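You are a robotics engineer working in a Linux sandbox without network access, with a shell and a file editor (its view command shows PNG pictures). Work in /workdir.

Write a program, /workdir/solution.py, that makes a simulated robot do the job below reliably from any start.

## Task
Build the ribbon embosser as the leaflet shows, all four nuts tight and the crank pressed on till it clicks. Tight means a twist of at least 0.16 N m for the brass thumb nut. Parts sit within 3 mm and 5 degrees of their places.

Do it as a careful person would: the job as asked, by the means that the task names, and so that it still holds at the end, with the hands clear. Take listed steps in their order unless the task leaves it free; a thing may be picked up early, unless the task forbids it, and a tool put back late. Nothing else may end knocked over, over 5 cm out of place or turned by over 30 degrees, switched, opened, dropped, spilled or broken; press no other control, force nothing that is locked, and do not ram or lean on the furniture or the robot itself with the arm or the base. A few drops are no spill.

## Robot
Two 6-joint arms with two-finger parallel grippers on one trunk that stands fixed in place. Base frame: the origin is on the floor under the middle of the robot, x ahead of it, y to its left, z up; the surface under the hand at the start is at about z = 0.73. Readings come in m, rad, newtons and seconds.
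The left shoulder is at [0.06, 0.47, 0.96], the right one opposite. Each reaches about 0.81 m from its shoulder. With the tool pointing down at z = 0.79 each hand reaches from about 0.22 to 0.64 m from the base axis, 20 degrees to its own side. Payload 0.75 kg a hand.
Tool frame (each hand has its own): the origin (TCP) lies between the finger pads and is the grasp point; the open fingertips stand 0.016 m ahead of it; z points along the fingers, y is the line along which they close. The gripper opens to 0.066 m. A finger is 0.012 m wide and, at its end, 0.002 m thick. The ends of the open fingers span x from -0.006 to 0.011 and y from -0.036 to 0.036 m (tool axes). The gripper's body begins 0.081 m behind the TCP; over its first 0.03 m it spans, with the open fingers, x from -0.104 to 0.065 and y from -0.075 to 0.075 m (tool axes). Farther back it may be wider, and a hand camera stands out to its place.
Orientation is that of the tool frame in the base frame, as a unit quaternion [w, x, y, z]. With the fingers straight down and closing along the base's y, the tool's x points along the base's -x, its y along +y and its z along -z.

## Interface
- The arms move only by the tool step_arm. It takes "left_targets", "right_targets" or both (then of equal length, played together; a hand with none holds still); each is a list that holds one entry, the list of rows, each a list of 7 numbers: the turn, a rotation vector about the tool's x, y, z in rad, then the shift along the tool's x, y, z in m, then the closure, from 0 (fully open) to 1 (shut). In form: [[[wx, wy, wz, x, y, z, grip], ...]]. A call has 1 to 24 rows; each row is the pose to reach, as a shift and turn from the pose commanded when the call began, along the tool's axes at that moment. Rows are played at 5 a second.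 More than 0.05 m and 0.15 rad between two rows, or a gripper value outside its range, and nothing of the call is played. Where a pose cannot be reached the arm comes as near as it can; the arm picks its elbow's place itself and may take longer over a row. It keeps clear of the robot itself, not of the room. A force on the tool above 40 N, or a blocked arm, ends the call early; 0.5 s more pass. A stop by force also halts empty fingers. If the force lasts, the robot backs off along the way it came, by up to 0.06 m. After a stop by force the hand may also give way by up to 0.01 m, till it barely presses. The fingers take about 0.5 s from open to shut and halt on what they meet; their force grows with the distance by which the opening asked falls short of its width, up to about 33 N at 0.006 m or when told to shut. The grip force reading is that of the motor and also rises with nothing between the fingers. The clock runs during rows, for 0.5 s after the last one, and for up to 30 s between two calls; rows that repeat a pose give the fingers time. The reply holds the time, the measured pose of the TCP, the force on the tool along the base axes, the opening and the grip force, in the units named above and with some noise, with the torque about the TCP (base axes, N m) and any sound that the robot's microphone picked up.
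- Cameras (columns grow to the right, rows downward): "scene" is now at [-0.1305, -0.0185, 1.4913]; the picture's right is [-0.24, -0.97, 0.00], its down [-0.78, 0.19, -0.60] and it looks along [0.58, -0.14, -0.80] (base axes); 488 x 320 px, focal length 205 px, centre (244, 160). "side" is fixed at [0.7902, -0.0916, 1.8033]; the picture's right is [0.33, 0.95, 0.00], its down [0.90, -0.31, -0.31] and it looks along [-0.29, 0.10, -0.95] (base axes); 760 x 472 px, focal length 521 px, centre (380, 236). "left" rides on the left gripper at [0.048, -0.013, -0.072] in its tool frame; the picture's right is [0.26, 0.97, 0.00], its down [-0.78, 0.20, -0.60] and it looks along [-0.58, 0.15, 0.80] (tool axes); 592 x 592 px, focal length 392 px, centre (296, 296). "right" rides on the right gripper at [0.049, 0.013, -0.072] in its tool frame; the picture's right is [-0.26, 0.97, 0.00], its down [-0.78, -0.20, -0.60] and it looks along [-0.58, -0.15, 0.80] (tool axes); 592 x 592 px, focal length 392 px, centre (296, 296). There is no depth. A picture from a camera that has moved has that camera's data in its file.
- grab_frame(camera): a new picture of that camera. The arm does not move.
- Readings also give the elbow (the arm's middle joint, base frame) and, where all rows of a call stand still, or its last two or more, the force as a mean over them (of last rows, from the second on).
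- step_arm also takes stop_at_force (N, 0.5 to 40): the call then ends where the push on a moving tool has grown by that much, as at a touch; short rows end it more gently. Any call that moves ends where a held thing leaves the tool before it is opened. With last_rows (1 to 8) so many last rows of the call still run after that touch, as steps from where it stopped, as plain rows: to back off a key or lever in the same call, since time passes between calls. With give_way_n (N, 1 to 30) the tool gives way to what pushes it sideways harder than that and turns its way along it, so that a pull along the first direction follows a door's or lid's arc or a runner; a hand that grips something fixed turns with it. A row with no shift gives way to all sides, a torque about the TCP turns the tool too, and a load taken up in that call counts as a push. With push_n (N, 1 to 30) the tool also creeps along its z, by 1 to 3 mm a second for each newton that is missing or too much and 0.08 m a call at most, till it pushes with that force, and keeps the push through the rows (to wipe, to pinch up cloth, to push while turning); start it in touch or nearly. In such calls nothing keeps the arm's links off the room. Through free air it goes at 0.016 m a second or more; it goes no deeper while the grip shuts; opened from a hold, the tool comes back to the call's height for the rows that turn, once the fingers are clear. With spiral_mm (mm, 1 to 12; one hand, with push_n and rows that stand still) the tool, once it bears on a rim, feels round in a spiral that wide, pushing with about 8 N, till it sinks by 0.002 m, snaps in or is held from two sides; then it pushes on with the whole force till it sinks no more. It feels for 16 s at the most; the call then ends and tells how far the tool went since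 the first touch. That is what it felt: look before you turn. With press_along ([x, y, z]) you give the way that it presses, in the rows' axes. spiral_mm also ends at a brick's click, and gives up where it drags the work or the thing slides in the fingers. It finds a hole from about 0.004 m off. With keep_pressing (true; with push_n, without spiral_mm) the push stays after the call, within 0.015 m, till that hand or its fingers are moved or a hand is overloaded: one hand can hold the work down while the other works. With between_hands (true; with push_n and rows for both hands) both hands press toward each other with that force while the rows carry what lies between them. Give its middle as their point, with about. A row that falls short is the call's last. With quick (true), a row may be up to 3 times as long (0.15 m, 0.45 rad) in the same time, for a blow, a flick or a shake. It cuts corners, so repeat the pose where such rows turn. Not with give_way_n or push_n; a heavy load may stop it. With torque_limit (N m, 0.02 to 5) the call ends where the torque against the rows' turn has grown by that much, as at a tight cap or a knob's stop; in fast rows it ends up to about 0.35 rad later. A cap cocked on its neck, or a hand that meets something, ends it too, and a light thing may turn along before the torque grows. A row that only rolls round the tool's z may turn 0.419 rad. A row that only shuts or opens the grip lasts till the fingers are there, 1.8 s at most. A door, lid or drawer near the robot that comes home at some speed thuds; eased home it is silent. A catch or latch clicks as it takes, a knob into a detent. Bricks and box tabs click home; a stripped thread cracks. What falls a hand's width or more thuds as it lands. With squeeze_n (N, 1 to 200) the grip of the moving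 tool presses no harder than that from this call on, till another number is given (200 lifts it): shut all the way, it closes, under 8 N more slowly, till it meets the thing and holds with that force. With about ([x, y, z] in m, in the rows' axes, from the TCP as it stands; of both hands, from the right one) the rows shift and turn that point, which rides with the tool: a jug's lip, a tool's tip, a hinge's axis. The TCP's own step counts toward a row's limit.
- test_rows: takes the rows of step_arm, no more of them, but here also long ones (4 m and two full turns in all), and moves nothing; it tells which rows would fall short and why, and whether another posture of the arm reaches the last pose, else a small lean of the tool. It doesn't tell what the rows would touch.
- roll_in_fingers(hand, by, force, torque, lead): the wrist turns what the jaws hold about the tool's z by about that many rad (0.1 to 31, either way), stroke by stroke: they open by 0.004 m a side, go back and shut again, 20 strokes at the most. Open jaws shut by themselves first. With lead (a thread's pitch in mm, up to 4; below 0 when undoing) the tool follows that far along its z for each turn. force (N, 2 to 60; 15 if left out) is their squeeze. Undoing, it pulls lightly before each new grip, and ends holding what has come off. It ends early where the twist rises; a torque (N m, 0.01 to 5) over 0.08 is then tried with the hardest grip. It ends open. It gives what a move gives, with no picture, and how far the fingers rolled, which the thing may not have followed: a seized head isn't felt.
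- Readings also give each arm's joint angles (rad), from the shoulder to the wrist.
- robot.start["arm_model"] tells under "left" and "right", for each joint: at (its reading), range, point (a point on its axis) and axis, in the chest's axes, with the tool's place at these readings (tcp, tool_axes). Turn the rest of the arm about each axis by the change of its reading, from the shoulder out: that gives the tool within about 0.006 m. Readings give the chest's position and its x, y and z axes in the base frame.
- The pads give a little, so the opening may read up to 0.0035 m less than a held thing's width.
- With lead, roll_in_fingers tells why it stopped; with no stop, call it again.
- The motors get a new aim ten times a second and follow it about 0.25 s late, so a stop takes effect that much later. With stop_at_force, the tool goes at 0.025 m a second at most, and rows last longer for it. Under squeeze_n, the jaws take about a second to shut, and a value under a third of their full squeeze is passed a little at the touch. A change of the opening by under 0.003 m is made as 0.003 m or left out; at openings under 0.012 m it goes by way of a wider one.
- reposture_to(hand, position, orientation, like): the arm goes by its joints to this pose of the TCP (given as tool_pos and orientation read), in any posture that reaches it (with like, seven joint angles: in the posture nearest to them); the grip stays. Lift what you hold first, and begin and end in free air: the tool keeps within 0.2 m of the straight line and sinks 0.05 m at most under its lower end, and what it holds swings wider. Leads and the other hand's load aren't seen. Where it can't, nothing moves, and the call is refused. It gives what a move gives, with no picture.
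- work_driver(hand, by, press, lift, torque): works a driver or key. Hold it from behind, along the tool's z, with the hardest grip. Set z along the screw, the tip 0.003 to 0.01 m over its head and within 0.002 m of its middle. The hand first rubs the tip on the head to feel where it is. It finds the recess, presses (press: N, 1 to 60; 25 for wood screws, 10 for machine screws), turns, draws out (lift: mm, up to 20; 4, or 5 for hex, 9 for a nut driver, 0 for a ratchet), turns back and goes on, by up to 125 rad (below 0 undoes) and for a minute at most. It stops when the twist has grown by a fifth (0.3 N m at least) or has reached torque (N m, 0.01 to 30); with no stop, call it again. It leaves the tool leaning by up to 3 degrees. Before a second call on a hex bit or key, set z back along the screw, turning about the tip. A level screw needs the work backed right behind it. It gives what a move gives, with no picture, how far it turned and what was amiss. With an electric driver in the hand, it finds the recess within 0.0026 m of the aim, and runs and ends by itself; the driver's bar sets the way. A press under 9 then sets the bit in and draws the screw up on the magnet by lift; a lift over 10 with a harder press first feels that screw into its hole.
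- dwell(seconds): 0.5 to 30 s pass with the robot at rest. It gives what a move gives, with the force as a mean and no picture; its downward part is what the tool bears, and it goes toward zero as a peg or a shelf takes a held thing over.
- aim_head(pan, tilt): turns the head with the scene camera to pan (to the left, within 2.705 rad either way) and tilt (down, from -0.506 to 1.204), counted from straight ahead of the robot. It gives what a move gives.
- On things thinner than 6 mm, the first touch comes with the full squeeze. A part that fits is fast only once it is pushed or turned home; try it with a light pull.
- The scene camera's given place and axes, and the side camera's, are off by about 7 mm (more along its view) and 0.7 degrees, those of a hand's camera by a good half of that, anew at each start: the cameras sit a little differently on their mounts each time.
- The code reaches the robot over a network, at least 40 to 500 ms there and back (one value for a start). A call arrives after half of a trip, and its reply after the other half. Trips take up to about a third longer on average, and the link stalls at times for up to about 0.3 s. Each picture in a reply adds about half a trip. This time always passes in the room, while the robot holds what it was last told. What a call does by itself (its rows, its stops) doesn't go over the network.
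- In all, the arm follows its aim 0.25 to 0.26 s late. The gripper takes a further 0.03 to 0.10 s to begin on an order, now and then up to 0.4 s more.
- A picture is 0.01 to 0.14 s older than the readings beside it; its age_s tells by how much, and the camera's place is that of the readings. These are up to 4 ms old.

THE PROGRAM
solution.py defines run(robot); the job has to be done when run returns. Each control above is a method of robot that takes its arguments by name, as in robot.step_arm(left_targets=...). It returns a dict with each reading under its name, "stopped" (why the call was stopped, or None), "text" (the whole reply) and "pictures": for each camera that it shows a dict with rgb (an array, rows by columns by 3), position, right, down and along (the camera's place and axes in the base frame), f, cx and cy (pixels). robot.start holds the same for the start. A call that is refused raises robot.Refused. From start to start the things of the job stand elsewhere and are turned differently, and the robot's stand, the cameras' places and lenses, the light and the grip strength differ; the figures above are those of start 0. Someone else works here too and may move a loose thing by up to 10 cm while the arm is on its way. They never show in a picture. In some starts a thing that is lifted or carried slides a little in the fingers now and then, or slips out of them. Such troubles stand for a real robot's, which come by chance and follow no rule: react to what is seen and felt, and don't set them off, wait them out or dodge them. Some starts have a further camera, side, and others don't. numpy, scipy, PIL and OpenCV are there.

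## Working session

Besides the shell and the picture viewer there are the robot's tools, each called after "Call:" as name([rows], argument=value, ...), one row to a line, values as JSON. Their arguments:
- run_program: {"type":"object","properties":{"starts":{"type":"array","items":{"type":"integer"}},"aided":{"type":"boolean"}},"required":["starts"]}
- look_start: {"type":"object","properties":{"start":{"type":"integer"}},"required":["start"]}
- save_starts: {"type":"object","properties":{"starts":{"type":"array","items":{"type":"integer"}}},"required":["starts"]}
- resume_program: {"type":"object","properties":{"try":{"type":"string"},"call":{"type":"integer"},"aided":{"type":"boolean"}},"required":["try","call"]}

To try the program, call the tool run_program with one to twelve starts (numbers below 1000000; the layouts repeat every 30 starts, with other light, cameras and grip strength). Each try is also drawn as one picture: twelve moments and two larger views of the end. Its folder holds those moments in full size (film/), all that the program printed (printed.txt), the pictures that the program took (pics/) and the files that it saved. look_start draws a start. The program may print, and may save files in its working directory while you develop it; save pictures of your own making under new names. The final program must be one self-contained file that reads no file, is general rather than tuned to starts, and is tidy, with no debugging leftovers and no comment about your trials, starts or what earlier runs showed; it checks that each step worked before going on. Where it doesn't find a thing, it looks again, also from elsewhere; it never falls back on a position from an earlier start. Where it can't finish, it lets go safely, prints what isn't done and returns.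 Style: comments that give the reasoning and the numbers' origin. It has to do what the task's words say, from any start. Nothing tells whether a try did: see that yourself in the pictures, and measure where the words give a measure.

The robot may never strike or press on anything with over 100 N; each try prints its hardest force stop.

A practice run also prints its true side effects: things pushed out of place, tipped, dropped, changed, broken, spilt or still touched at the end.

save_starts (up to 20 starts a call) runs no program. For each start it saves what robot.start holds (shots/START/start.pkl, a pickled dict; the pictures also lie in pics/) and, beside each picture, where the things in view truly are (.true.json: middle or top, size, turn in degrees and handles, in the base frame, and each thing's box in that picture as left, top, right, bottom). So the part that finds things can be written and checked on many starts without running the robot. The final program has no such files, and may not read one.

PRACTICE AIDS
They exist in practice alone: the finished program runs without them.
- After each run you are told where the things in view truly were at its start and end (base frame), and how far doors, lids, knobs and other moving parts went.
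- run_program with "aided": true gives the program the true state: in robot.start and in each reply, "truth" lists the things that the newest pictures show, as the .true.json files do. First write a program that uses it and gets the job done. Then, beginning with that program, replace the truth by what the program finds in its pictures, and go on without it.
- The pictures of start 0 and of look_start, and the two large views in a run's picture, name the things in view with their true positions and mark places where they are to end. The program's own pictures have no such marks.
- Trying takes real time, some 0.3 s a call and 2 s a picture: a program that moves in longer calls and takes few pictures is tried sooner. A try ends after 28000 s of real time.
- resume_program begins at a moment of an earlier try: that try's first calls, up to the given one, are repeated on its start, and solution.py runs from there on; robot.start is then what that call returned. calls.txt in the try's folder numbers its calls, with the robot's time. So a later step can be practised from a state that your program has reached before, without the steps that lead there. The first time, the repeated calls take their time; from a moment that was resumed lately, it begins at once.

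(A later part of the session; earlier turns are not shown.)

```bash
cd /workdir; ls; ls dev src; wc -l src/*.py; cat src/a_base.py src/f_arm.py
```

```text
__pycache__
dev
pics
runs
shots
solution.py
src
start0
dev:
b3.pkl
build.sh
cr1.py
ed.py
found0.pkl
found103.pkl
found137.pkl
found170.pkl
found206.pkl
found22.pkl
found238.pkl
found249.pkl
found27.pkl
found35.pkl
found66.pkl
h1.pkl
hand.py
hooks.py
insstat.py
lg.sh
lib0.py
load1.py
load2.py
lr.sh
mont.py
nutstat.py
nutstat2.py
pl.py
plot.py
r.py
resume.txt
shapes.py
smoke.py
sprstat.py
stiff.py
stuck1.py
sv.py
t_all.py
t_col.py
t_cov.py
t_d2.py
t_dbg.py
t_det.py
t_far.py
t_far2.py
t_far3.py
t_miss.py
t_ov.py
t_plan.py
t_plan2.py
t_sur.py
t_tab.py
tabstat.py
tail_a.py
tail_b.py
tail_c.py
tail_e.py
tail_f.py
tail_x.py
util.py
v1.py
v2.py
v3.py
v4.py
v5.py

src:
a_base.py
b_solid.py
c_view.py
d_hand.py
e_kit.py
f_arm.py
g_room.py
h_bench.py
i_plan.py
j_survey.py
k_handling.py
l_seats.py
m_nuts.py
n_crank.py
z_run.py
    85 src/a_base.py
   146 src/b_solid.py
   216 src/c_view.py
    63 src/d_hand.py
   184 src/e_kit.py
   215 src/f_arm.py
    69 src/g_room.py
   239 src/h_bench.py
   152 src/i_plan.py
   274 src/j_survey.py
   135 src/k_handling.py
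   210 src/l_seats.py
   110 src/m_nuts.py
    80 src/n_crank.py
    99 src/z_run.py
  2277 total
import contextlib
import copy
import itertools

import cv2
import numpy as np
from scipy.linalg import block_diag
from scipy.optimize import least_squares
from scipy.spatial import ConvexHull
from scipy.spatial.distance import cdist
from scipy.spatial.transform import Rotation

MM = 0.001
DEG = np.pi / 180
X, Y, Z = np.eye(3)


# ---------------------------------------------------------------- poses (4 x 4 matrices)

def pose(position=(0, 0, 0), axes=None):
    T = np.eye(4)
    T[:3, 3] = position
    if axes is not None:
        T[:3, :3] = axes
    return T


def turn(vector, about=(0, 0, 0)):
    """The turn by a rotation vector round a point."""
    R = cv2.Rodrigues(np.asarray(vector, float))[0]
    return pose(about - R @ about, R)


def spins(axis, angles):
    """A stack of turns round the x, y or z axis (0, 1 or 2)."""
    i, j = (axis + 1) % 3, (axis + 2) % 3
    T = np.tile(np.eye(4), np.shape(angles) + (1, 1))
    T[..., i, i] = T[..., j, j] = np.cos(angles)
    T[..., j, i] = np.sin(angles)
    T[..., i, j] = -T[..., j, i]
    return T


def inv(T):
    return pose(-T[:3, :3].T @ T[:3, 3], T[:3, :3].T)


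def apply(T, points):
    """Points moved by a pose, or by each pose of a stack."""
    shift = T[:3, 3] if T.ndim == 2 else T[..., None, :3, 3]
    return points @ np.swapaxes(T[..., :3, :3], -1, -2) + shift


def to_twist(T):
    """Rotation vector and shift, in the order that step_arm's rows have them."""
    return np.r_[Rotation.from_matrix(T[:3, :3]).as_rotvec(), T[:3, 3]]


def from_twist(v):
    return pose(v[3:]) @ turn(v[:3])


def between(A, B, share):
    return A @ from_twist(to_twist(inv(A) @ B) * share)


def apart(A, B):
    """Distance and angle between two poses."""
    v = to_twist(inv(A) @ B)
    return np.linalg.norm(v[3:]), np.linalg.norm(v[:3])


def unit(v):
    return v / np.maximum(np.linalg.norm(v, axis=-1, keepdims=True), 1e-12)


def swing(a, b):
    """The rotation vector of the shortest turn that takes direction a to direction b."""
    axis = np.cross(a, b) + 1e-9 * np.cross(a, np.roll(a, 1))       # any axis will do for opposites
    return unit(axis) * np.arctan2(np.linalg.norm(axis), np.dot(a, b))


def nearest_rotation(M):
    u, _, vt = np.linalg.svd(M)
    return u @ vt


# ---------------------------------------------------------------- the arms
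# Joints: waist, shoulder, elbow, forearm roll, wrist pitch, wrist roll. Lengths and ranges are those
# of robot.start["arm_model"], the ranges less a margin for the commands' lead.

UPPER_ARM, FOREARM, HAND = np.array([0.0595, 0, 0.3]), 0.3, 0.1998
LOWEST = np.array([-3.0, -1.7, 0.45, -2.95, 0.15, -2.98])      # short of a straight elbow and wrist
HIGHEST = np.array([3.0, 1.22, 3.0, 2.95, 2.1, 2.98])
FAST, SLOW, GENTLE = 35 * MM, 10 * MM, 3 * MM                   # a row's length, at five rows a second
STIFFNESS = np.array([65, 240, 240, 50, 50, 8.0])             # N m / rad, from torque readings against lag


class Trouble(Exception):
    """Something didn't go as planned; whoever catches this looks again and tries anew."""


class Stopped(Trouble):
    """The robot ended a move early."""


def strain(q):
    """A cost for postures near the ends of the joints' ranges, infinite beyond them."""
    room = np.minimum(q - LOWEST, HIGHEST - q)
    cost = (np.clip(1 - room / [0.2, 0.1, 0.35, 0.3, 0.35, 0.2], 0, 1) ** 2).sum(-1)
    return np.where((room >= 0).all(-1), cost, np.inf)


class Arm:
    """Poses are where the tool truly is: the readings with the calibrated errors taken out."""

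    def __init__(self, robot, side):
        self.robot, self.side, self.sign = robot, side, 1 if side == "left" else -1
        chest = pose(robot.start["chest position"], np.array(robot.start["chest axes"]).T)
        self.shoulder = chest @ pose(robot.start["arm_model"][side]["point"][1])
        self.errors = np.zeros(12)          # offsets of the six joints, then a twist of the fingers
        self.mount = from_twist(np.array(CAMERA_MOUNTS[side]))
        self.trim = np.zeros((2, 6))        # what has been learnt about sag and friction, see lead
        self.push = np.zeros(6)             # where each command stands in its joint's play, -1 to 1
        self.opening, self.last_view = FULL_OPENING, None
        self.held, self.taken_at = None, None       # a thing with its pose in the hand; the tool's pose at the grasp
        self.clicked = False                # whether a click was heard since this was last reset
        self.read(robot.start)
        self.origin = self.command = self.aim = self.q      # rows count from the origin
        self.adrift = False                 # whether a stop has made the origin unsure
        self.stated_mount = inv(self.by_readings(self.q)) @ View(robot.start["pictures"][side]).given

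    def by_readings(self, q):
        q = np.moveaxis(q, -1, 0)
        return (self.shoulder @ spins(2, q[0]) @ spins(1, q[1]) @ pose(UPPER_ARM) @ spins(1, q[2]) @ pose(FOREARM * Z)
                @ spins(2, q[3]) @ spins(1, q[4]) @ spins(2, q[5]) @ pose(HAND * Z))

    def readings_for(self, T):
        """The joint readings for a pose, elbow up; out of reach, the elbow comes out straight."""
        T = inv(self.shoulder) @ T
        x, y, z = np.moveaxis(T[..., :3, 3] - HAND * T[..., :3, 2], -1, 0)
        upper, kink = np.linalg.norm(UPPER_ARM), np.arctan2(UPPER_ARM[0], UPPER_ARM[2])
        bend = np.arccos(np.clip((x * x + y * y + z * z - upper ** 2 - FOREARM ** 2) / (2 * upper * FOREARM), -1, 1))
        waist = np.arctan2(y, x)
        lean = np.arctan2(np.hypot(x, y), z) - np.arctan2(FOREARM * np.sin(bend), upper + FOREARM * np.cos(bend))
        W = spins(1, -lean - bend) @ spins(2, -waist) @ T
        return np.stack([waist, lean - kink, bend + kink, np.arctan2(W[..., 1, 2], W[..., 0, 2]),
                         np.arccos(np.clip(W[..., 2, 2], -1, 1)), np.arctan2(W[..., 2, 1], -W[..., 2, 0])], -1)

    def tool(self, q, errors=None):
        errors = self.errors if errors is None else errors
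        return self.by_readings(q + errors[:6]) @ from_twist(errors[6:])

    def joints(self, T):
        q = self.readings_for(T @ inv(from_twist(self.errors[6:]))) - self.errors[:6]
        q[..., 2] -= 1.0 * (q[..., 2] + self.errors[2] < 0.2)         # keep what is out of reach out of range
        return (q + np.pi) % (2 * np.pi) - np.pi

    @property
    def pose(self):
        return self.tool(self.q)

    def bearing(self, point):
        """The direction in which the shoulder sees a point."""
        toward = point - self.shoulder[:3, 3]
        return np.arctan2(toward[..., 1], toward[..., 0])

    def solids(self):
        """The hand's body, its fingers, and what they hold, with their poses."""
        T = self.pose
        return [(BODY, T), (fingers(self.width), T)] + ([(self.held[0].kind.solid, T @ self.held[1])] if self.held else [])

    def read(self, reply):
        # The position is read more finely than the joints, and these more finely than the quaternion.
        q = np.array(reply[self.side + "_joint angles"])[[0, 1, 3, 4, 5, 6]]
        q[[0, 3, 5]] *= -self.sign
        self.q = self.readings_for(pose(reply[self.side + "_tool_pos"], self.by_readings(q)[:3, :3]))
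        self.width = reply[self.side + "_gripper_width"]
        self.reply = reply
        self.clicked |= any(sound in reply.get("text", "") for sound in ("click", "snap"))

    def reposture(self, q):
        """Goes to a posture by an absolute command, from which the relative ones then count."""
        T = self.by_readings(q)
        like = np.insert(q * np.where(np.isin(range(6), (0, 3, 5)), -self.sign, 1), 2, 0)
        self.read(self.robot.reposture_to(hand=self.side, position=T[:3, 3].tolist(), like=like.tolist(),
                                          orientation=np.roll(Rotation.from_matrix(T[:3, :3]).as_quat(), 1).tolist()))
        self.origin = self.command = self.aim = q
        self.adrift = False

    def divided(self, path, step, angle):
        """A joint path with points put in, so that the tool moves and turns no more than that between two."""
        fine = [path[0]]
        for a, b in zip(path, path[1:]):
            poses = self.by_readings(np.linspace(a, b, 5))
            moves = np.array([apart(A, B) for A, B in zip(poses, poses[1:])]).max(0) * 4
            fine += list(np.linspace(a, b, int(np.ceil(max(moves[0] / step, moves[1] / angle, 1))) + 1)[1:])
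        return np.array(fine)

    def play(self, commands, **options):
        """Sends joint commands as rows."""
        commands = self.divided([self.origin, *np.minimum(commands, HIGHEST + [0.05, 0, 0.1, 0.1, 0.09, 0.07])], 0.047, 0.14)[1:]
        grip = float(np.clip(1 - self.opening / FULL_OPENING, 0, 1))
        for k in range(0, len(commands), 24):
            rows = [[*to_twist(T).tolist(), grip] for T in inv(self.by_readings(self.origin)) @ self.by_readings(commands[k:k + 24])]
            self.read(self.robot.step_arm(**{self.side + "_targets": [rows]}, **options))
            self.origin = self.command = commands[k:k + 24][-1]
            if self.reply["stopped"] or "out of reach" in self.reply["text"]:
                self.origin = self.aim = self.q         # the robot now counts from where it is
                self.command, self.adrift = self.q + self.lead(self.q)[0], True
                raise Stopped("the %s arm: %s" % (self.side, self.reply["stopped"] or "out of reach"))

    def lead(self, q):
        """What a command must add to a joint angle against sag, and against friction while it grows.

        Both were measured by moving the joints to and fro; the shoulder's grow with the reach.
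        """
        reach = 0.306 * np.sin(q[1] + 0.196) + FOREARM * np.sin(q[1] + q[2])
        sag = [0, -37 * reach, -8.5 * np.sin(q[1] + q[2]), 6.5 * np.sin(q[3]) * np.sin(q[4]), 0, 0]
        lead = np.array([sag, [3.0, 4 + 24 * reach, 7.5, 3.0, 3.5, 3.0]]) * 1e-3 + self.trim
        if self.held and self.held[0].kind.weight:
            lead[0] += self.slopes(q)[:, 2] * self.held[0].kind.weight / STIFFNESS
        return lead

    def follow(self, *legs, free=True, wait=0, **options):
        """Moves along joint paths, each given with the length of its rows, after waiting so many rows for the fingers.

        Friction acts like play in each joint, so the command leads in the direction of travel.
        What is still missing at the end of a move in free air goes to improve the lead.
        """
        commands, last = [self.command] * wait, self.q
        for path, step in legs:
            for q in self.divided([last, *path], step, 4 * step)[1:]:
                self.push = np.clip(self.push + (q - last) / 0.002, -1, 1)
                sag, friction = self.lead(q)
                commands.append(q + sag + self.push * friction)
                last = q
        self.aim = last
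        self.play(commands + commands[-1:] * (len(commands) > 2), **options)
        if free:
            rest = np.clip(self.aim - self.q, -0.012, 0.012)
            limits = np.array([[6, 30, 25, 8, 12, 6], [1.5, 6, 4, 1.5, 2, 1.5]]) * 1e-3
            self.trim = np.clip(self.trim + [0.55 * rest, 0.15 * self.push * rest], -limits, limits)

    def line(self, T, start=None):
        """The joint path that takes the tool straight to a pose."""
        start = self.pose if start is None else start
        distance, angle = apart(start, T)
        shares = np.linspace(0, 1, int(max(distance / (8 * MM), angle / 0.06)) + 2)
        path = self.joints(np.array([between(start, T, share) for share in shares]))
        if (path < LOWEST - 0.06).any() or (path > HIGHEST + 0.02).any() or np.abs(np.diff(path, axis=0)).max() > 0.6:
            raise Trouble("a straight move would leave the %s arm's reach" % self.side)
        return path[1:]

    def reach(self, T):
        """Goes the last short way to a pose, and makes up for what it misses."""
        self.follow((self.line(T), GENTLE * 1.5), free=False)
        if apart(self.pose, T)[0] > 1.5 * MM:
            self.follow((self.line(T), GENTLE), free=False)

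    def draw_back(self):
        """Takes the fingers away from what they were at, slowly at first."""
        near = self.pose @ pose(-15 * MM * Z)
        far = self.joints(self.pose @ pose(-APPROACH * Z))
        self.follow((self.line(near), GENTLE * 1.5), ([far] if strain(far) < np.inf else [], SLOW), free=not self.adrift)

    def slopes(self, q):
        """How fast the fingertips shift and turn with each joint: six rows of six."""
        T, moved = self.tool(q), self.tool(q + 1e-5 * np.eye(6))
        turns = Rotation.from_matrix(moved[:, :3, :3] @ T[:3, :3].T).as_rotvec()
        return np.c_[apply(moved, TIP[None])[:, 0] - apply(T, TIP), turns] / 1e-5

    def leaning(self, T, force, torque=(0, 0, 0), rows=4):
        """Commands under which the fingertips, held back at a pose, come to exert a force and a torque.

        Merely aiming beyond the pose would also push sideways, since the joints yield unequally.
        """
        self.aim = self.joints(T)
        bend = self.slopes(self.aim) @ np.r_[force, torque] / STIFFNESS
        sag, friction = self.lead(self.aim)
        self.push = np.clip(bend / friction, -1, 1)
        return list(np.linspace(self.command, self.aim + sag + self.push * friction + bend, rows + 1)[1:])

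    def press(self, T, force, torque=(0, 0, 0)):
        self.play(self.leaning(T, force, torque))

    def grip(self, opening, squeeze=200):
        """Opens the fingers that far, or shuts them with 0; a squeeze of 200 N stands for all they have."""
        self.opening = opening
        self.play([self.command] * 2, squeeze_n=squeeze)

    def look(self):
        """A picture from the hand, with the calibrated pose of the camera and the fingers masked."""
        view = View(self.robot.grab_frame(camera=self.side)["pictures"][self.side])
        self.q = view.q = self.readings_for(view.given @ inv(self.stated_mount))
        view.camera = self.pose @ self.mount
        view.hand = fingers(self.width), self.pose
        view.free = 1.0 - cv2.dilate(view.cover(*view.hand), np.ones((7, 7))).astype(np.float32)
        self.last_view = view
        return view
```

```bash
cd /workdir; cat src/e_kit.py src/h_bench.py src/d_hand.py
```

```text
# ---------------------------------------------------------------- the kit
# Sizes in mm, fitted to close pictures. Every part's own axes are those of the frame when it is in
# its seat: x along the ribbon's way, y along the rollers, z up.

POST_Y, POST_TOP, STUD_X, STUD_TOP, SLOT_FLOOR = 62.0, 107.8, 24.0, 131.1, 24.9
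BASE_TOP, SOCKET_X, SOCKET_FLOOR, SOCKET_TOP = 10.7, 46.1, 12.6, 24.1
MAT_TOP, TABLE_TOP = -0.6, -9.6         # in the frame's own coordinates
MAT = (-210, 320, -319, 319)            # its least and greatest x and y


def frame_pieces():
    yield block(65.3, 81.6, 0, BASE_TOP, bevel=1.5)
    for j in (-1, 1):
        yield block(10, 8, BASE_TOP, SLOT_FLOOR, (0, j * POST_Y))
        yield skin([[(j * SOCKET_X + a * x, b * y, z) for a, b in ((1, 1), (-1, 1), (-1, -1), (1, -1))]
                    for x, y, z in ((10.7, 16.2, BASE_TOP), (16, 20.1, BASE_TOP),
                                    (16, 20.1, SOCKET_TOP), (10.7, 16.2, SOCKET_TOP))], closed=True)
        for i in (-1, 1):
            yield block(10.95, 8, BASE_TOP, POST_TOP, (i * 20.95, j * POST_Y), bevel=2)
            yield turned([(0, POST_TOP), (2.85, POST_TOP), (2.85, STUD_TOP - 1.5), (1.65, STUD_TOP), (0, STUD_TOP)],
                         (i * STUD_X, j * POST_Y), sides=12)


def bearing_pieces(height, upper_groove, lower_groove):
    """A block between two flanges that straddle the posts, with half-round grooves for the shafts."""
    a = np.linspace(np.pi, 0, 9)
    depth = np.r_[0, 5.4 * np.sin(a), 0]
    return [slab(np.r_[-half, 5.4 * np.cos(a), half], depth * lower_groove, height - depth * upper_groove, y0, y1)
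            for half, y0, y1 in ((14, -11.7, -8.66), (9.5, -8.66, 8.66), (14, 8.66, 11.7))]


def tube(bore, radius, height, sunk=1.2):
    """A ring, its bore countersunk at both ends."""
    return turned([(bore + sunk, 0), (radius, 0), (radius, height), (bore + sunk, height), (bore, height - sunk), (bore, sunk)])


def roller_piece(right_end):
    return along_y(turned([(0, -right_end), (4.95, -right_end), (4.95, -47), (9, -47), (9, -34.8), (16.8, -34.8),
                           (16.8, 34.8), (9, 34.8), (9, 47), (4.95, 47), (4.95, 76.5), (0, 76.5)]))


def crank_pieces():
    """Hub, arm and handle; the bore opens to +y and the arm points along x."""
    a = np.linspace(0, np.pi / 2, 7)
    half = 10.7 * np.r_[np.sin(a), np.cos(a)]
    return [along_y(tube(5, 11, 18.3)), slab(np.r_[-10.7 * np.cos(a), 42 + 10.7 * np.sin(a)], -half, half, -5.4, 0),
            along_y(turned([(0, -39), (8.5, -39), (11, -36.5), (11, -6.4), (0, -6.4)])) + [42, 0, 0]]


def pinches(tips, closing, width, ahead, degrees, bite=0.0, cost=0.0, firm=True):
    """Grips as (tool pose, width, cost, firm), with the fingertips bite mm beyond a point.

    The fingers point along ahead, turned round the closing line by each of the angles. A grip that
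    isn't firm will do to move a part, but not to seat it.
    """
    for angle, y in itertools.product(degrees, (closing, -closing)):
        z = apply(turn(angle * DEG * closing), ahead)
        yield pose((np.array(tips) + bite * z) * MM, np.c_[np.cross(y, z), y, z]) @ pose(-TIP), width * MM, cost, firm


def table_grips():
    """A feed table is gripped by a rail, for the frame is in the way of any grip across it."""
    # From the side: one finger lies over the rail, its tip nearly on the plate, the other under the plate's edge.
    # The line between the rail's corners leans by 23 degrees; a grip that is pitched far beyond that rolls it over.
    for pitch, x, angle in itertools.product(np.array([28, 34, 40]) * DEG, (-22, -11, 0, 11, 22),
                                             (-45, -30, -22, -19, -16, -13, -7, 0, 7, 13, 16, 19, 22, 30, 45)):
        ahead, closing = np.array([0, np.cos(pitch), -np.sin(pitch)]), np.array([0, np.sin(pitch), np.cos(pitch)])
        beyond = min(5.5 / np.sin(pitch + TAPER) - 4.9 * abs(np.sin(angle * DEG)), 8)     # past the rail's inner edge
        width = np.array([0, 4.6, 11]) @ closing
        if x * angle >= 0 or abs(x) < 20 or abs(angle) < 25:
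            yield pinches(np.array([x, -31.4, 48.4]) - width / 2 * closing + beyond * ahead, closing, width, ahead, [angle],
                          cost=0.3 + abs(angle) / 80 + abs(x) / 60 + abs(pitch - 37 * DEG))
    # From above by the rail's two faces, or right across; and, for one that has tipped, by the plate or the foot.
    for x, angle in itertools.product((-15, 0, 15), range(-60, 61, 15)):
        yield pinches((x, 33.7, 43.2 + 4.9 * abs(np.sin(angle * DEG))), Y, 4.6, -Z, [angle], cost=0.8 + abs(angle) / 120, firm=False)
    yield pinches((0, 0, 40), X, 48, -Z, range(-75, 76, 15), 4, cost=0.2, firm=False)
    yield pinches((17, 0, 39.9), Z, 5, -X, range(-45, 46, 15), cost=0.6, firm=False)
    yield pinches((0, 0, 15), X, 20, Z, range(-60, 61, 15), cost=0.4)
    yield pinches((0, 0, 15), Y, 30, Z, range(-75, 76, 15), cost=0.4)


def half_turns(axis, centre=(0, 0, 0)):
    return np.array([np.eye(4), turn(np.pi * axis, np.array(centre) * MM)])


def combined(first, second):
    return (first[:, None] @ second).reshape(-1, 4, 4)


class Kind:
    """A sort of part: its shape, the turns that leave it looking the same, how it rests and is gripped."""

    def __init__(self, name, count, paint, painted, pieces, symmetries, grips, holes=(), weight=0.0):
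        """painted is the share of its picture that can be counted on to show its paint; weight is in N."""
        self.name, self.count, self.paint, self.painted, self.weight = name, count, paint, painted, weight
        self.solid, self.symmetries = Solid(pieces, holes), symmetries
        volumes = np.linalg.det(self.solid.triangles)
        self.middle = volumes @ self.solid.triangles.sum(1) / 4 / volumes.sum()
        self.radius = np.linalg.norm(self.solid.corners - self.middle, axis=1).max()
        self.points = thinned(self.solid.points, 6 * MM)
        kept, known = [], np.zeros((0, 4, 4))
        for grip in itertools.chain(*grips):        # one grip stands for all that the symmetries make of it
            clear = cdist(apply(grip[0], BODY_POINTS), self.points).min() > 12 * MM
            if clear and not (np.abs(known - grip[0]).max((1, 2)) < 1e-4).any():
                kept.append(grip)
                known = np.r_[known, symmetries @ grip[0]]
        poses, self.widths, self.grip_costs, self.firm = (np.array(column) for column in zip(*kept))
        self.grips = symmetries @ poses[:, None]    # by grip and symmetry
        self.rests = list(self._rests())
        self.least_area = painted * min(ConvexHull(apply(T, self.solid.corners)[:, :2]).volume for T in self.rests) / MM ** 2
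        self.lyings = []                            # its axes in each rest, every 30 degrees, without look-alikes
        for T in combined(spins(2, np.arange(0, 360, 30) * DEG), np.array(self.rests)):
            if not any(((T @ symmetries)[:, :3, :3] * axes).sum((1, 2)).max() > 2.98 for axes in self.lyings):
                self.lyings.append(T[:3, :3])

    def _rests(self):
        """The poses in which it lies on the plane z = 0, with its middle over the origin."""
        planes, known = ConvexHull(self.solid.corners).equations, np.zeros((0, 3))
        depths = -(planes[:, :3] @ self.middle + planes[:, 3])
        for k in np.argsort(planes[:, 2]):          # upright first
            down = planes[k, :3]
            stable = (planes[:, :3] @ (self.middle + depths[k] * down) + planes[:, 3]).max() < 0.01 * MM
            if stable and depths[k] < 2.5 * depths.min() and not (known @ down > np.cos(12 * DEG)).any():
                known = np.r_[known, self.symmetries[:, :3, :3] @ down]
                yield pose(depths[k] * Z) @ turn(swing(-down, Z)) @ pose(-self.middle)

    def nearest(self, T, other):
        """Of the poses that look like T, the one turned most like the other."""
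        poses = T @ self.symmetries
        return poses[np.argmax((poses[:, :3, :3] * other[:3, :3]).sum((1, 2)))]


ROUND, COARSE = range(0, 360, 10), range(0, 360, 15)
SPINS = np.arange(24) * 15 * DEG


def bearing_grips(height, levels):
    """By the flat faces, which stay outside the posts, or by the ends of a flange, to stand it up."""
    return [*(pinches((0, 0, z), Y, 23.4, -Z, ROUND, cost=0.15 * k) for k, z in enumerate(levels)),
            pinches((0, 10.2, height / 2), X, 28, -Y, range(-60, 61, 10), 1, cost=0.5)]


def roller_grips():
    """Round the drum, the tips well past its middle so that it can't drop out."""
    return [pinches((0, y, 0), X, 33, -Z, [angle], bite, cost=abs(angle) / 60 + cost) for angle in range(-50, 51, 10)
            for y, bite, cost in ((0, 7, 0), (0, 3.5, 0.4), (15, 3.5, 0.8))]


def crank_grips():
    """By the handle, from either side, and leaning away from the arm, which will come to stand beside the fingers."""
    for spin, lean in itertools.product((-20, -10, 0, 10, 20, 160, 170, 180, 190, 200), np.array([20, 30, 40]) * DEG):
        closing, ahead = apply(turn(spin * DEG * Y), np.array([X, (0, np.sin(lean), -np.cos(lean))]))
        yield pinches((42, -22, 0), closing, 22, ahead, [0], 2.5, cost=abs(np.sin(spin * DEG)))


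FRAME = Solid(list(frame_pieces()), spacing=1.5)
# What stands round the frame: the mat, the four cleats, and the leaflet that leans back by 32 degrees.
SURROUNDINGS = Solid([block((MAT[1] - MAT[0]) / 2, MAT[3], TABLE_TOP, MAT_TOP, ((MAT[0] + MAT[1]) / 2, 0)),
                      *(block(4.7, 25, MAT_TOP, 6, (i * 71.4, 0)) for i in (-1, 1)),
                      *(block(25, 4.7, MAT_TOP, 6, (0, j * 85.8)) for j in (-1, 1)),
                      slab(np.linspace(153, 320, 31), MAT_TOP, np.linspace(5, 272, 31), -208, 208)], spacing=20)
WHITE = Kind("white lower bearing", 2, "pale", 0.8, bearing_pieces(13.9, 1, 0), half_turns(Z), bearing_grips(13.9, (6.5,)))
BLACK = Kind("black middle bearing", 2, "black", 0.75, bearing_pieces(34, 1, 1), combined(half_turns(Z), half_turns(Y, (0, 0, 17))),
             bearing_grips(34, (17, 22)))
BLUE = Kind("blue upper bearing", 2, "blue", 0.7, bearing_pieces(13.7, 0, 1)
            + [turned([(0, 13.7), (2.9, 13.7), (2.9, 24.6), (1.7, 25.8), (0, 25.8)], sides=16)],
            half_turns(Z), bearing_grips(13.7, (7.5,)))
PLAIN = Kind("black plain roller", 1, "black", 0.5, [roller_piece(76.5)], combined(spins(1, SPINS), half_turns(Z)), roller_grips(),
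             weight=2.0)
BRASS = Kind("brass pattern roller", 1, "brass", 0.4, [roller_piece(98.4)], spins(1, SPINS), roller_grips(), weight=5.0)
SPRING = Kind("red spring", 2, "red", 0.65, [tube(3.4, 8.4, 19.8)], combined(spins(2, SPINS), half_turns(Y, (0, 0, 9.9))),
              [pinches((0, 0, z), Y, 17, -Z, ROUND, cost=cost) for z, cost in ((15.5, 0), (13, 0.3))])
BAR = Kind("bridge bar", 2, "pale", 0.75, [block(32.8, 8.8, 0, 10.4)], combined(half_turns(Z), half_turns(Y, (0, 0, 5.2))),
           [pinches((0, 0, 5.2), Y, 18, -Z, [a for a in ROUND if not 60 < a % 180 < 120]),
            pinches((0, 0, 5.2), Z, 11, Y, range(-45, 46, 15), cost=0.3)],
           holes=[rod(3.8, 0, 10.4, (i * STUD_X, 0)) for i in (-1, 1)])
NUT = Kind("thumb nut", 4, "brass", 0.55, [tube(3.2, 12.25, 12.6, sunk=0.1)], combined(spins(2, SPINS), half_turns(Y, (0, 0, 6.3))),
           [pinches((0, 0, 6.3), Y, 25, -Z, ROUND, bite, cost) for bite, cost in ((3, 0), (1, 0.3))])
TRAY = Kind("feed table", 2, "pale", 0.8, [block(10.1, 15, 0, 37.4), block(23.8, 36, 37.4, 42.4)]
            + [block(23.8, 2.3, 42.4, 48.4, (0, j * 33.7)) for j in (-1, 1)], half_turns(Z), table_grips())
CRANK = Kind("crank", 1, "teal", 0.15, crank_pieces(), np.eye(4)[None], crank_grips())
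KINDS = (WHITE, BLACK, BLUE, PLAIN, BRASS, SPRING, BAR, NUT, TRAY, CRANK)


# ---------------------------------------------------------------- the bench: what is known, and looking

DOWN = pose(axes=np.diag([-1.0, 1.0, -1.0]))       # fingers straight down, the hand camera looking ahead
TABLE_HEIGHT = 0.73                                # from the task's description; the pictures refine it


class Thing:
    def __init__(self, kind, T):
        self.kind, self.pose = kind, T
        self.seat = None                                # once fitted: its pose in the frame
        self.way_out = None                             # if it has stuck in its seat: the way into free air
        self.votes, self.views, self.guesses = 0.0, [], []      # what speaks for its being there
        self.setbacks = np.zeros(len(kind.grips))       # by grip: a cost for having failed

    @property
    def middle(self):
        return apply(self.pose, self.kind.middle)


class Bench:
    def __init__(self, robot):
        self.robot = robot
        self.arms = [Arm(robot, side) for side in ("left", "right")]
        self.frame = None
        self.things, self.busy_with = [], None
        self.dice = np.random.default_rng(0)
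        self.sightings = []         # of the frame: (arm, joints, its pose in the camera, weights)

    # ------------------------------------------------------------ moving about

    def placed(self, without=()):
        """The solids of the parts that aren't in a hand, with their poses."""
        return [(t.kind.solid, t.pose if t.seat is None else self.frame @ t.seat) for t in self.things
                if t not in without and not any(arm.held and arm.held[0] is t for arm in self.arms)]

    def built(self):
        return [(t.kind.solid, self.frame @ t.seat) for t in self.things if t.seat is not None]

    def relief(self, without=(), moving=None):
        """The obstacles, less some things; for an arm that is to move, the other hand is among them."""
        solids = [(FRAME, self.frame), (SURROUNDINGS, self.frame)] + self.placed(without)
        if moving and not self.is_parked(self.other(moving)):
            solids += self.other(moving).solids()
        return Relief(apply(self.frame, TABLE_TOP * MM * Z)[2], solids)

    @staticmethod
    def sweep(arm):
        """Points on the fingers, as they are and as they are told to be, and on what they hold."""
        if arm.held:
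            thing, in_hand = arm.held
            return np.r_[finger_points(arm.width), apply(in_hand, thing.kind.points)]
        return np.r_[finger_points(arm.width), finger_points(arm.opening)]

    @staticmethod
    def parking(arm):
        """High on its own side, where the other arm never comes."""
        return arm.joints(pose([0.31, 0.46 * arm.sign, 1.03]) @ DOWN)

    def other(self, arm):
        return self.arms[arm is self.arms[0]]

    def is_parked(self, arm):
        return np.abs(arm.q - self.parking(arm)).max() < 0.1

    def park(self, arm):
        if not self.is_parked(arm):
            self.travel(arm, self.parking(arm), alone=False)

    def travel(self, arm, q, alone=True):
        if alone:
            self.park(self.other(arm))
        out, *onward = route(arm, self.relief(moving=None if alone else arm), q, self.sweep(arm))
        if arm.adrift:
            arm.follow(out, free=False)
            arm.reposture(arm.q + arm.lead(arm.q)[0])
            arm.follow(*onward)
        else:
            arm.follow(out, *onward)

    def viewpoint(self, arm, target, distance, elevation, heading, relief, shown=None):
        """A free posture from which the hand camera sees a point, about as asked.

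        heading is the direction of view, counted from that in which the shoulder sees the point.
        If there are points to be shown, it matters more that the frame hides few of them.
        """
        bearing = arm.bearing(target)
        swivel, lean, roll, farther = np.array(list(itertools.product(
            np.arange(-3, 4) * 20 * DEG, np.arange(-1, 5) * 15 * DEG, np.arange(-5, 6) * 30 * DEG, (1, 1.25, 1.6)))).T
        tools = spins(2, bearing + swivel) @ spins(1, -lean) @ DOWN @ spins(2, roll)
        cameras = tools @ arm.mount
        sight = cameras[:, :3, :3] @ unit(np.array([0, -0.2, 1]))       # just above the fingertips
        eyes = target - sight * (distance * farther)[:, None]
        tools[:, :3, 3] = eyes - cameras[:, :3, 3]
        q = arm.joints(tools)
        askew = np.angle(np.exp(1j * (np.arctan2(sight[:, 1], sight[:, 0]) - bearing - heading)))
        cost = (strain(q) + np.abs(np.arcsin(-sight[:, 2]) - elevation) / (20 * DEG) + 3 * (farther - 1)
                + np.abs(askew) * np.cos(elevation) / (20 * DEG) + 0.1 * np.abs(q - arm.q).sum(1))
        best, points = np.argsort(cost)[:min(500, np.isfinite(cost).sum())], self.sweep(arm)
        if shown is not None:
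            walls = np.concatenate([apply(T, solid.triangles) for solid, T in [(FRAME, self.frame)] + self.built()])
            best = best[relief.clear(tools[best], points, 2)][:150]
            best = sorted(best, key=lambda k: cost[k] + 10 * hidden(shown - eyes[k], walls - eyes[k]).mean())
        for k in best:
            ray = np.linspace(target - 0.04 * sight[k], eyes[k], 80)
            if relief.clear(tools[k], points, 2) and (shown is not None or (ray[:, 2] > relief.at(ray)).all()):
                return q[k]
        raise Trouble("the %s hand has no place to look from" % arm.side)

    def look_at(self, arm, target, distance, elevation, heading=0.0, alone=True, shown=None):
        arm.opening = FULL_OPENING
        relief = self.relief(moving=None if alone else arm)
        self.travel(arm, self.viewpoint(arm, target, distance, elevation, heading, relief, shown), alone)
        return arm.look()

    # ------------------------------------------------------------ the frame, and calibration

    def spot_frame(self):
        """Sets the frame roughly: it is the largest teal patch within reach that the head sees."""
        for pan, tilt in ((0, 0.9), (0.4, 0.9), (-0.4, 0.9), (0, 0.6)):
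            self.robot.aim_head(pan=pan, tilt=tilt)
            view = View(self.robot.grab_frame(camera="scene")["pictures"]["scene"])
            r, g, b = np.moveaxis(cv2.blur(view.rgb, (3, 3)) + 5, 2, 0)
            teal = (np.minimum(g, b) > 1.35 * r) & (np.abs(np.log(b / g)) < 0.22)
            _, _, stats, centres = cv2.connectedComponentsWithStats(teal.astype(np.uint8))
            places = view.on_level(centres, TABLE_HEIGHT + 0.04)
            areas = stats[:, 4] * (np.linalg.norm(places - view.camera[:3, 3], axis=1) / view.f) ** 2
            areas[0] = 0
            areas[(np.abs(places[:, :2] - [0.5, 0]) > [0.25, 0.45]).any(1)] = 0
            if areas.max() > 0.008:         # half of its base plate
                self.frame = pose([*places[areas.argmax(), :2], TABLE_HEIGHT - TABLE_TOP * MM])
                return
        raise Trouble("the frame is nowhere to be seen")

    def mount_camera(self, arm):
        """Finds where the camera sits on the hand, from the fingers at three openings."""
        prior = spread(np.eye(4), np.array([3, 3, 5.5]) * MM, 0.5 * DEG)
        usual, error, good = inv(from_twist(np.array(CAMERA_MOUNTS[arm.side]))), np.eye(4), 0
        for opening in (FULL_OPENING, 40 * MM, 14 * MM, FULL_OPENING, 50 * MM, 28 * MM):
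            arm.grip(opening)
            view = arm.look()
            view.camera, view.free = np.eye(4), np.ones_like(view.free)
            solid = Solid.joined([(fingers(arm.width), usual)])
            fit = find(view, solid, error, prior, slack=6, worth=2000)
            if fit.score < 0.55:            # far off: try again from where that has led
                fit = find(view, solid, fit.pose, prior, slack=6, worth=2000)
            if fit.score > 0.48:
                error, prior, good = fit.pose, fit.information / (1 if good else 20), good + 1
                arm.mount = inv(error @ usual)
            if good == 3:
                return
        raise Trouble("the %s hand's camera doesn't make out the fingers" % arm.side)

    def in_the_way(self, arm):
        """What hides parts of the frame from a hand's camera."""
        return self.built() + arm.solids()[2:] + ([] if self.is_parked(self.other(arm)) else self.other(arm).solids()[1:])

    def frame_as_seen(self, arm, view, place):
        """The frame's pose as a picture has it, which takes out what error the calibration leaves near that place."""
        middle = pose(place)
        prior = spread(self.frame @ middle, np.array([1.5, 1.5, 0.6]) * MM, 0.1 * DEG)
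        fit = find(view, Solid.joined([(FRAME, inv(middle))]), self.frame @ middle, prior, self.in_the_way(arm), slack=3)
        return fit.pose @ inv(middle) if fit.score > 0.3 and fit.count > 100 else self.frame

    def sight_frame(self, arm, view, shift=2.5 * MM, angle=0.6 * DEG, guesses=None):
        """Notes the frame's pose in a picture, for calibrating. False if it isn't made out."""
        guesses = [self.frame] if guesses is None else guesses
        prior = spread(self.frame, shift, angle)
        if len(guesses) > 1:
            guesses = sorted(guesses, key=lambda T: -scan(view, FRAME, T, prior, slack=8, draws=4000)[0])[:3]
        fit = max((find(view, FRAME, T, prior, self.in_the_way(arm), worth=200) for T in guesses), key=lambda fit: fit.score)
        if fit.score < 0.4 or fit.count < 120:
            return False
        # Beside the fit's own error, encoder steps and play put the hand 0.5 mm and 0.12 degrees off.
        hand = inv(fit.pose) @ arm.pose
        carry = np.block([[hand[:3, :3], np.zeros((3, 3))], [np.cross(hand[:3, 3], hand[:3, :3].T).T, hand[:3, :3]]])
        noise = np.linalg.inv(fit.information) + (carry * np.repeat([0.12 * DEG, 0.5 * MM], 3) ** 2) @ carry.T
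        self.sightings.append((arm, view.q, inv(view.camera) @ fit.pose, np.linalg.inv(np.linalg.cholesky(noise))))
        return True

    def calibrate(self):
        """Fits the arms' errors and the frame's pose to all sightings of the frame.

        The sizes expected of the errors: a degree or so in the arm's joints and several in the
        wrist's; the frame stands level on the mat.
        """
        level = pose([*self.frame[:2, 3], TABLE_HEIGHT - TABLE_TOP * MM])
        sizes = np.r_[np.tile(np.r_[np.array([1.2, 0.8, 0.8, 3, 2, 5, 0.3, 0.3, 0.3]) * DEG, [0.6 * MM] * 3], 2),
                      0.1 * DEG, 0.1 * DEG, 1.0, 0.05, 0.05, 2 * MM]

        def residuals(x):
            parts, errors = [x], x * sizes
            for k, arm in enumerate(self.arms):
                own = [s[1:] for s in self.sightings if s[0] is arm]
                if own:
                    q, seen, weights = (np.array(column) for column in zip(*own))
                    off = inv(level @ from_twist(errors[24:])) @ arm.tool(q, errors[12 * k:12 * k + 12]) @ arm.mount @ seen
                    twists = np.c_[Rotation.from_matrix(off[:, :3, :3]).as_rotvec(), off[:, :3, 3]]
                    parts.append((weights @ twists[..., None]).ravel())
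            return np.concatenate(parts)

        start = np.r_[self.arms[0].errors, self.arms[1].errors, to_twist(inv(level) @ self.frame)] / sizes
        errors = least_squares(residuals, start, loss="soft_l1", f_scale=2.5, ftol=1e-4).x * sizes
        self.arms[0].errors, self.arms[1].errors = errors[:12], errors[12:24]
        self.frame = level @ from_twist(errors[24:])

    def get_bearings(self, arm):
        """Calibrates one arm on the frame.

        The first looks are taken with the fingers about upright: then the large error in the
        wrist's roll only turns and shifts the frame on the table, which a search can cover.
        """
        seen = 0
        for distance, elevation, heading in ((0.36, 63, 0), (0.3, 63, 25), (0.3, 45, -30), (0.2, 35, 30), (0.27, 80, 0),
                                             (0.36, 50, 15), (0.3, 55, -15), (0.25, 45, 0)):
            found = False
            with contextlib.suppress(Trouble):
                view = self.look_at(arm, apply(self.frame, 0.08 * Z), distance, elevation * DEG, heading * DEG)
                if seen:
                    found = self.sight_frame(arm, view, (8 if seen < 3 else 3) * MM, (1.5 if seen < 3 else 0.8) * DEG)
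                else:
                    self.mount_camera(arm)
                    arm.grip(FULL_OPENING)
                    found = self.sight_frame(arm, arm.look(), np.array([20, 20, 4]) * MM, np.array([0.7, 0.7, 2]) * DEG,
                                             self.frame @ spins(2, np.arange(-90, 90, 5) * DEG))
            if found:
                seen += 1
                self.calibrate()
            if seen == 5:
                return
        raise Trouble("the %s hand's camera doesn't make out the frame" % arm.side)

    def get_ready(self):
        for arm in self.arms:
            arm.reposture(self.parking(arm))
        self.spot_frame()
        for arm in self.arms:
            self.get_bearings(arm)


# ---------------------------------------------------------------- the hand
# Sizes in mm in the tool frame, measured on the hand cameras' own pictures of the hands.

FULL_OPENING = 66 * MM
EMPTY = 0.6 * MM                        # shut fingers that read less than this hold nothing
TIP = np.array([3.2, 0, 16.1]) * MM     # middle of the line in which the shut fingertips meet
TAPER = 0.1                             # the inner faces draw apart towards the palm: only the tips pinch


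def finger_pieces():
    """The finger on the +y side when shut: two struts that meet in the tip, a bulge and a foot."""
    def ring(x0, x1, z):
        back = 16.1 - z
        inner, outer = TAPER * back, 2.2 + 0.42 * min(back, 57.6)
        return [(x0, inner, z), (x1, inner, z), (x1, outer, z), (x0, outer, z)]

    front, rear = (lambda z: 8.1 + 0.2 * (16.1 - z)), (lambda z: -1.7 - 0.363 * (16.1 - z))
    arc = np.linspace(-88, 88, 12) * DEG
    return [loft([ring(front(z) - 9.8, front(z), z) for z in (-41.5, 16.1)]),
            loft([ring(rear(z), rear(z) + 10, z) for z in (-63.5, -41.5, 16.1)]),
            loft([ring(13.9, 14.9 + 10.2 * np.cos(a), -48.5 + 10.2 * np.sin(a)) for a in arc]),
            loft([ring(-19, 17.8, z) for z in (-76.5, -55.3)])]


FINGERS = [Solid([piece * [1, side, 1] for piece in finger_pieces()]) for side in (1, -1)]


def fingers(opening):
    return Solid.joined([(finger, pose(side * opening / 2 * Y)) for finger, side in zip(FINGERS, (1, -1))])


def thinned(points, cell):
    """One point of each cube of that size."""
    return points[np.unique(np.floor(points / cell), axis=0, return_index=True)[1]]


def box_points(*ranges):
    """Points 12 mm or less apart on the faces of a box."""
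    axes = [np.linspace(lo, hi, int(np.ceil((hi - lo) / 12)) + 1) for lo, hi in ranges]
    points = np.array(list(itertools.product(*axes)))
    return points[((points == points.min(0)) | (points == points.max(0))).any(1)] * MM


def finger_points(opening):
    """Points on both fingers, densest towards the tips, for keeping them clear of things."""
    one = FINGER_POINTS + opening / 2 * Y
    return np.r_[one, one * [1, -1, 1]]


FINGER_POINTS = np.r_[thinned(FINGERS[0].points[FINGERS[0].points[:, 2] > 0], 3 * MM),
                      thinned(FINGERS[0].points[FINGERS[0].points[:, 2] <= 0], 7 * MM)]
# The cameras' poses in the tool frame (twists), the mean over many calibrations.
CAMERA_MOUNTS = {"left": (-0.54339, -0.41818, 1.264, 0.04828, -0.01286, -0.07364),
                 "right": (-0.44767, -0.58243, 1.75926, 0.04822, 0.01273, -0.07284)}
# Slide rail, motor, a depth camera, the wrist, and either hand's own camera with its bracket.
BODY_POINTS = np.concatenate([
    box_points((-17, 19), (-74, 74), (-95, -73)), box_points((-28, 17), (-22, 22), (-132, -95)),
    box_points((-106, -58), (-22, 22), (-132, -96)), box_points((-30, 30), (-30, 30), (-230, -140))[::2],
    *(apply(from_twist(np.array(mount)), box_points((-8, 8), (-8, 8), (-16, 0))) for mount in CAMERA_MOUNTS.values()),
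    box_points((28, 42), (-14, 14), (-86, -78))])
BODY = Solid([block(86, 74, -132, -70, (-20, 0)), block(40, 40, -240, -132)], spacing=20)      # as the other hand shuns it
```

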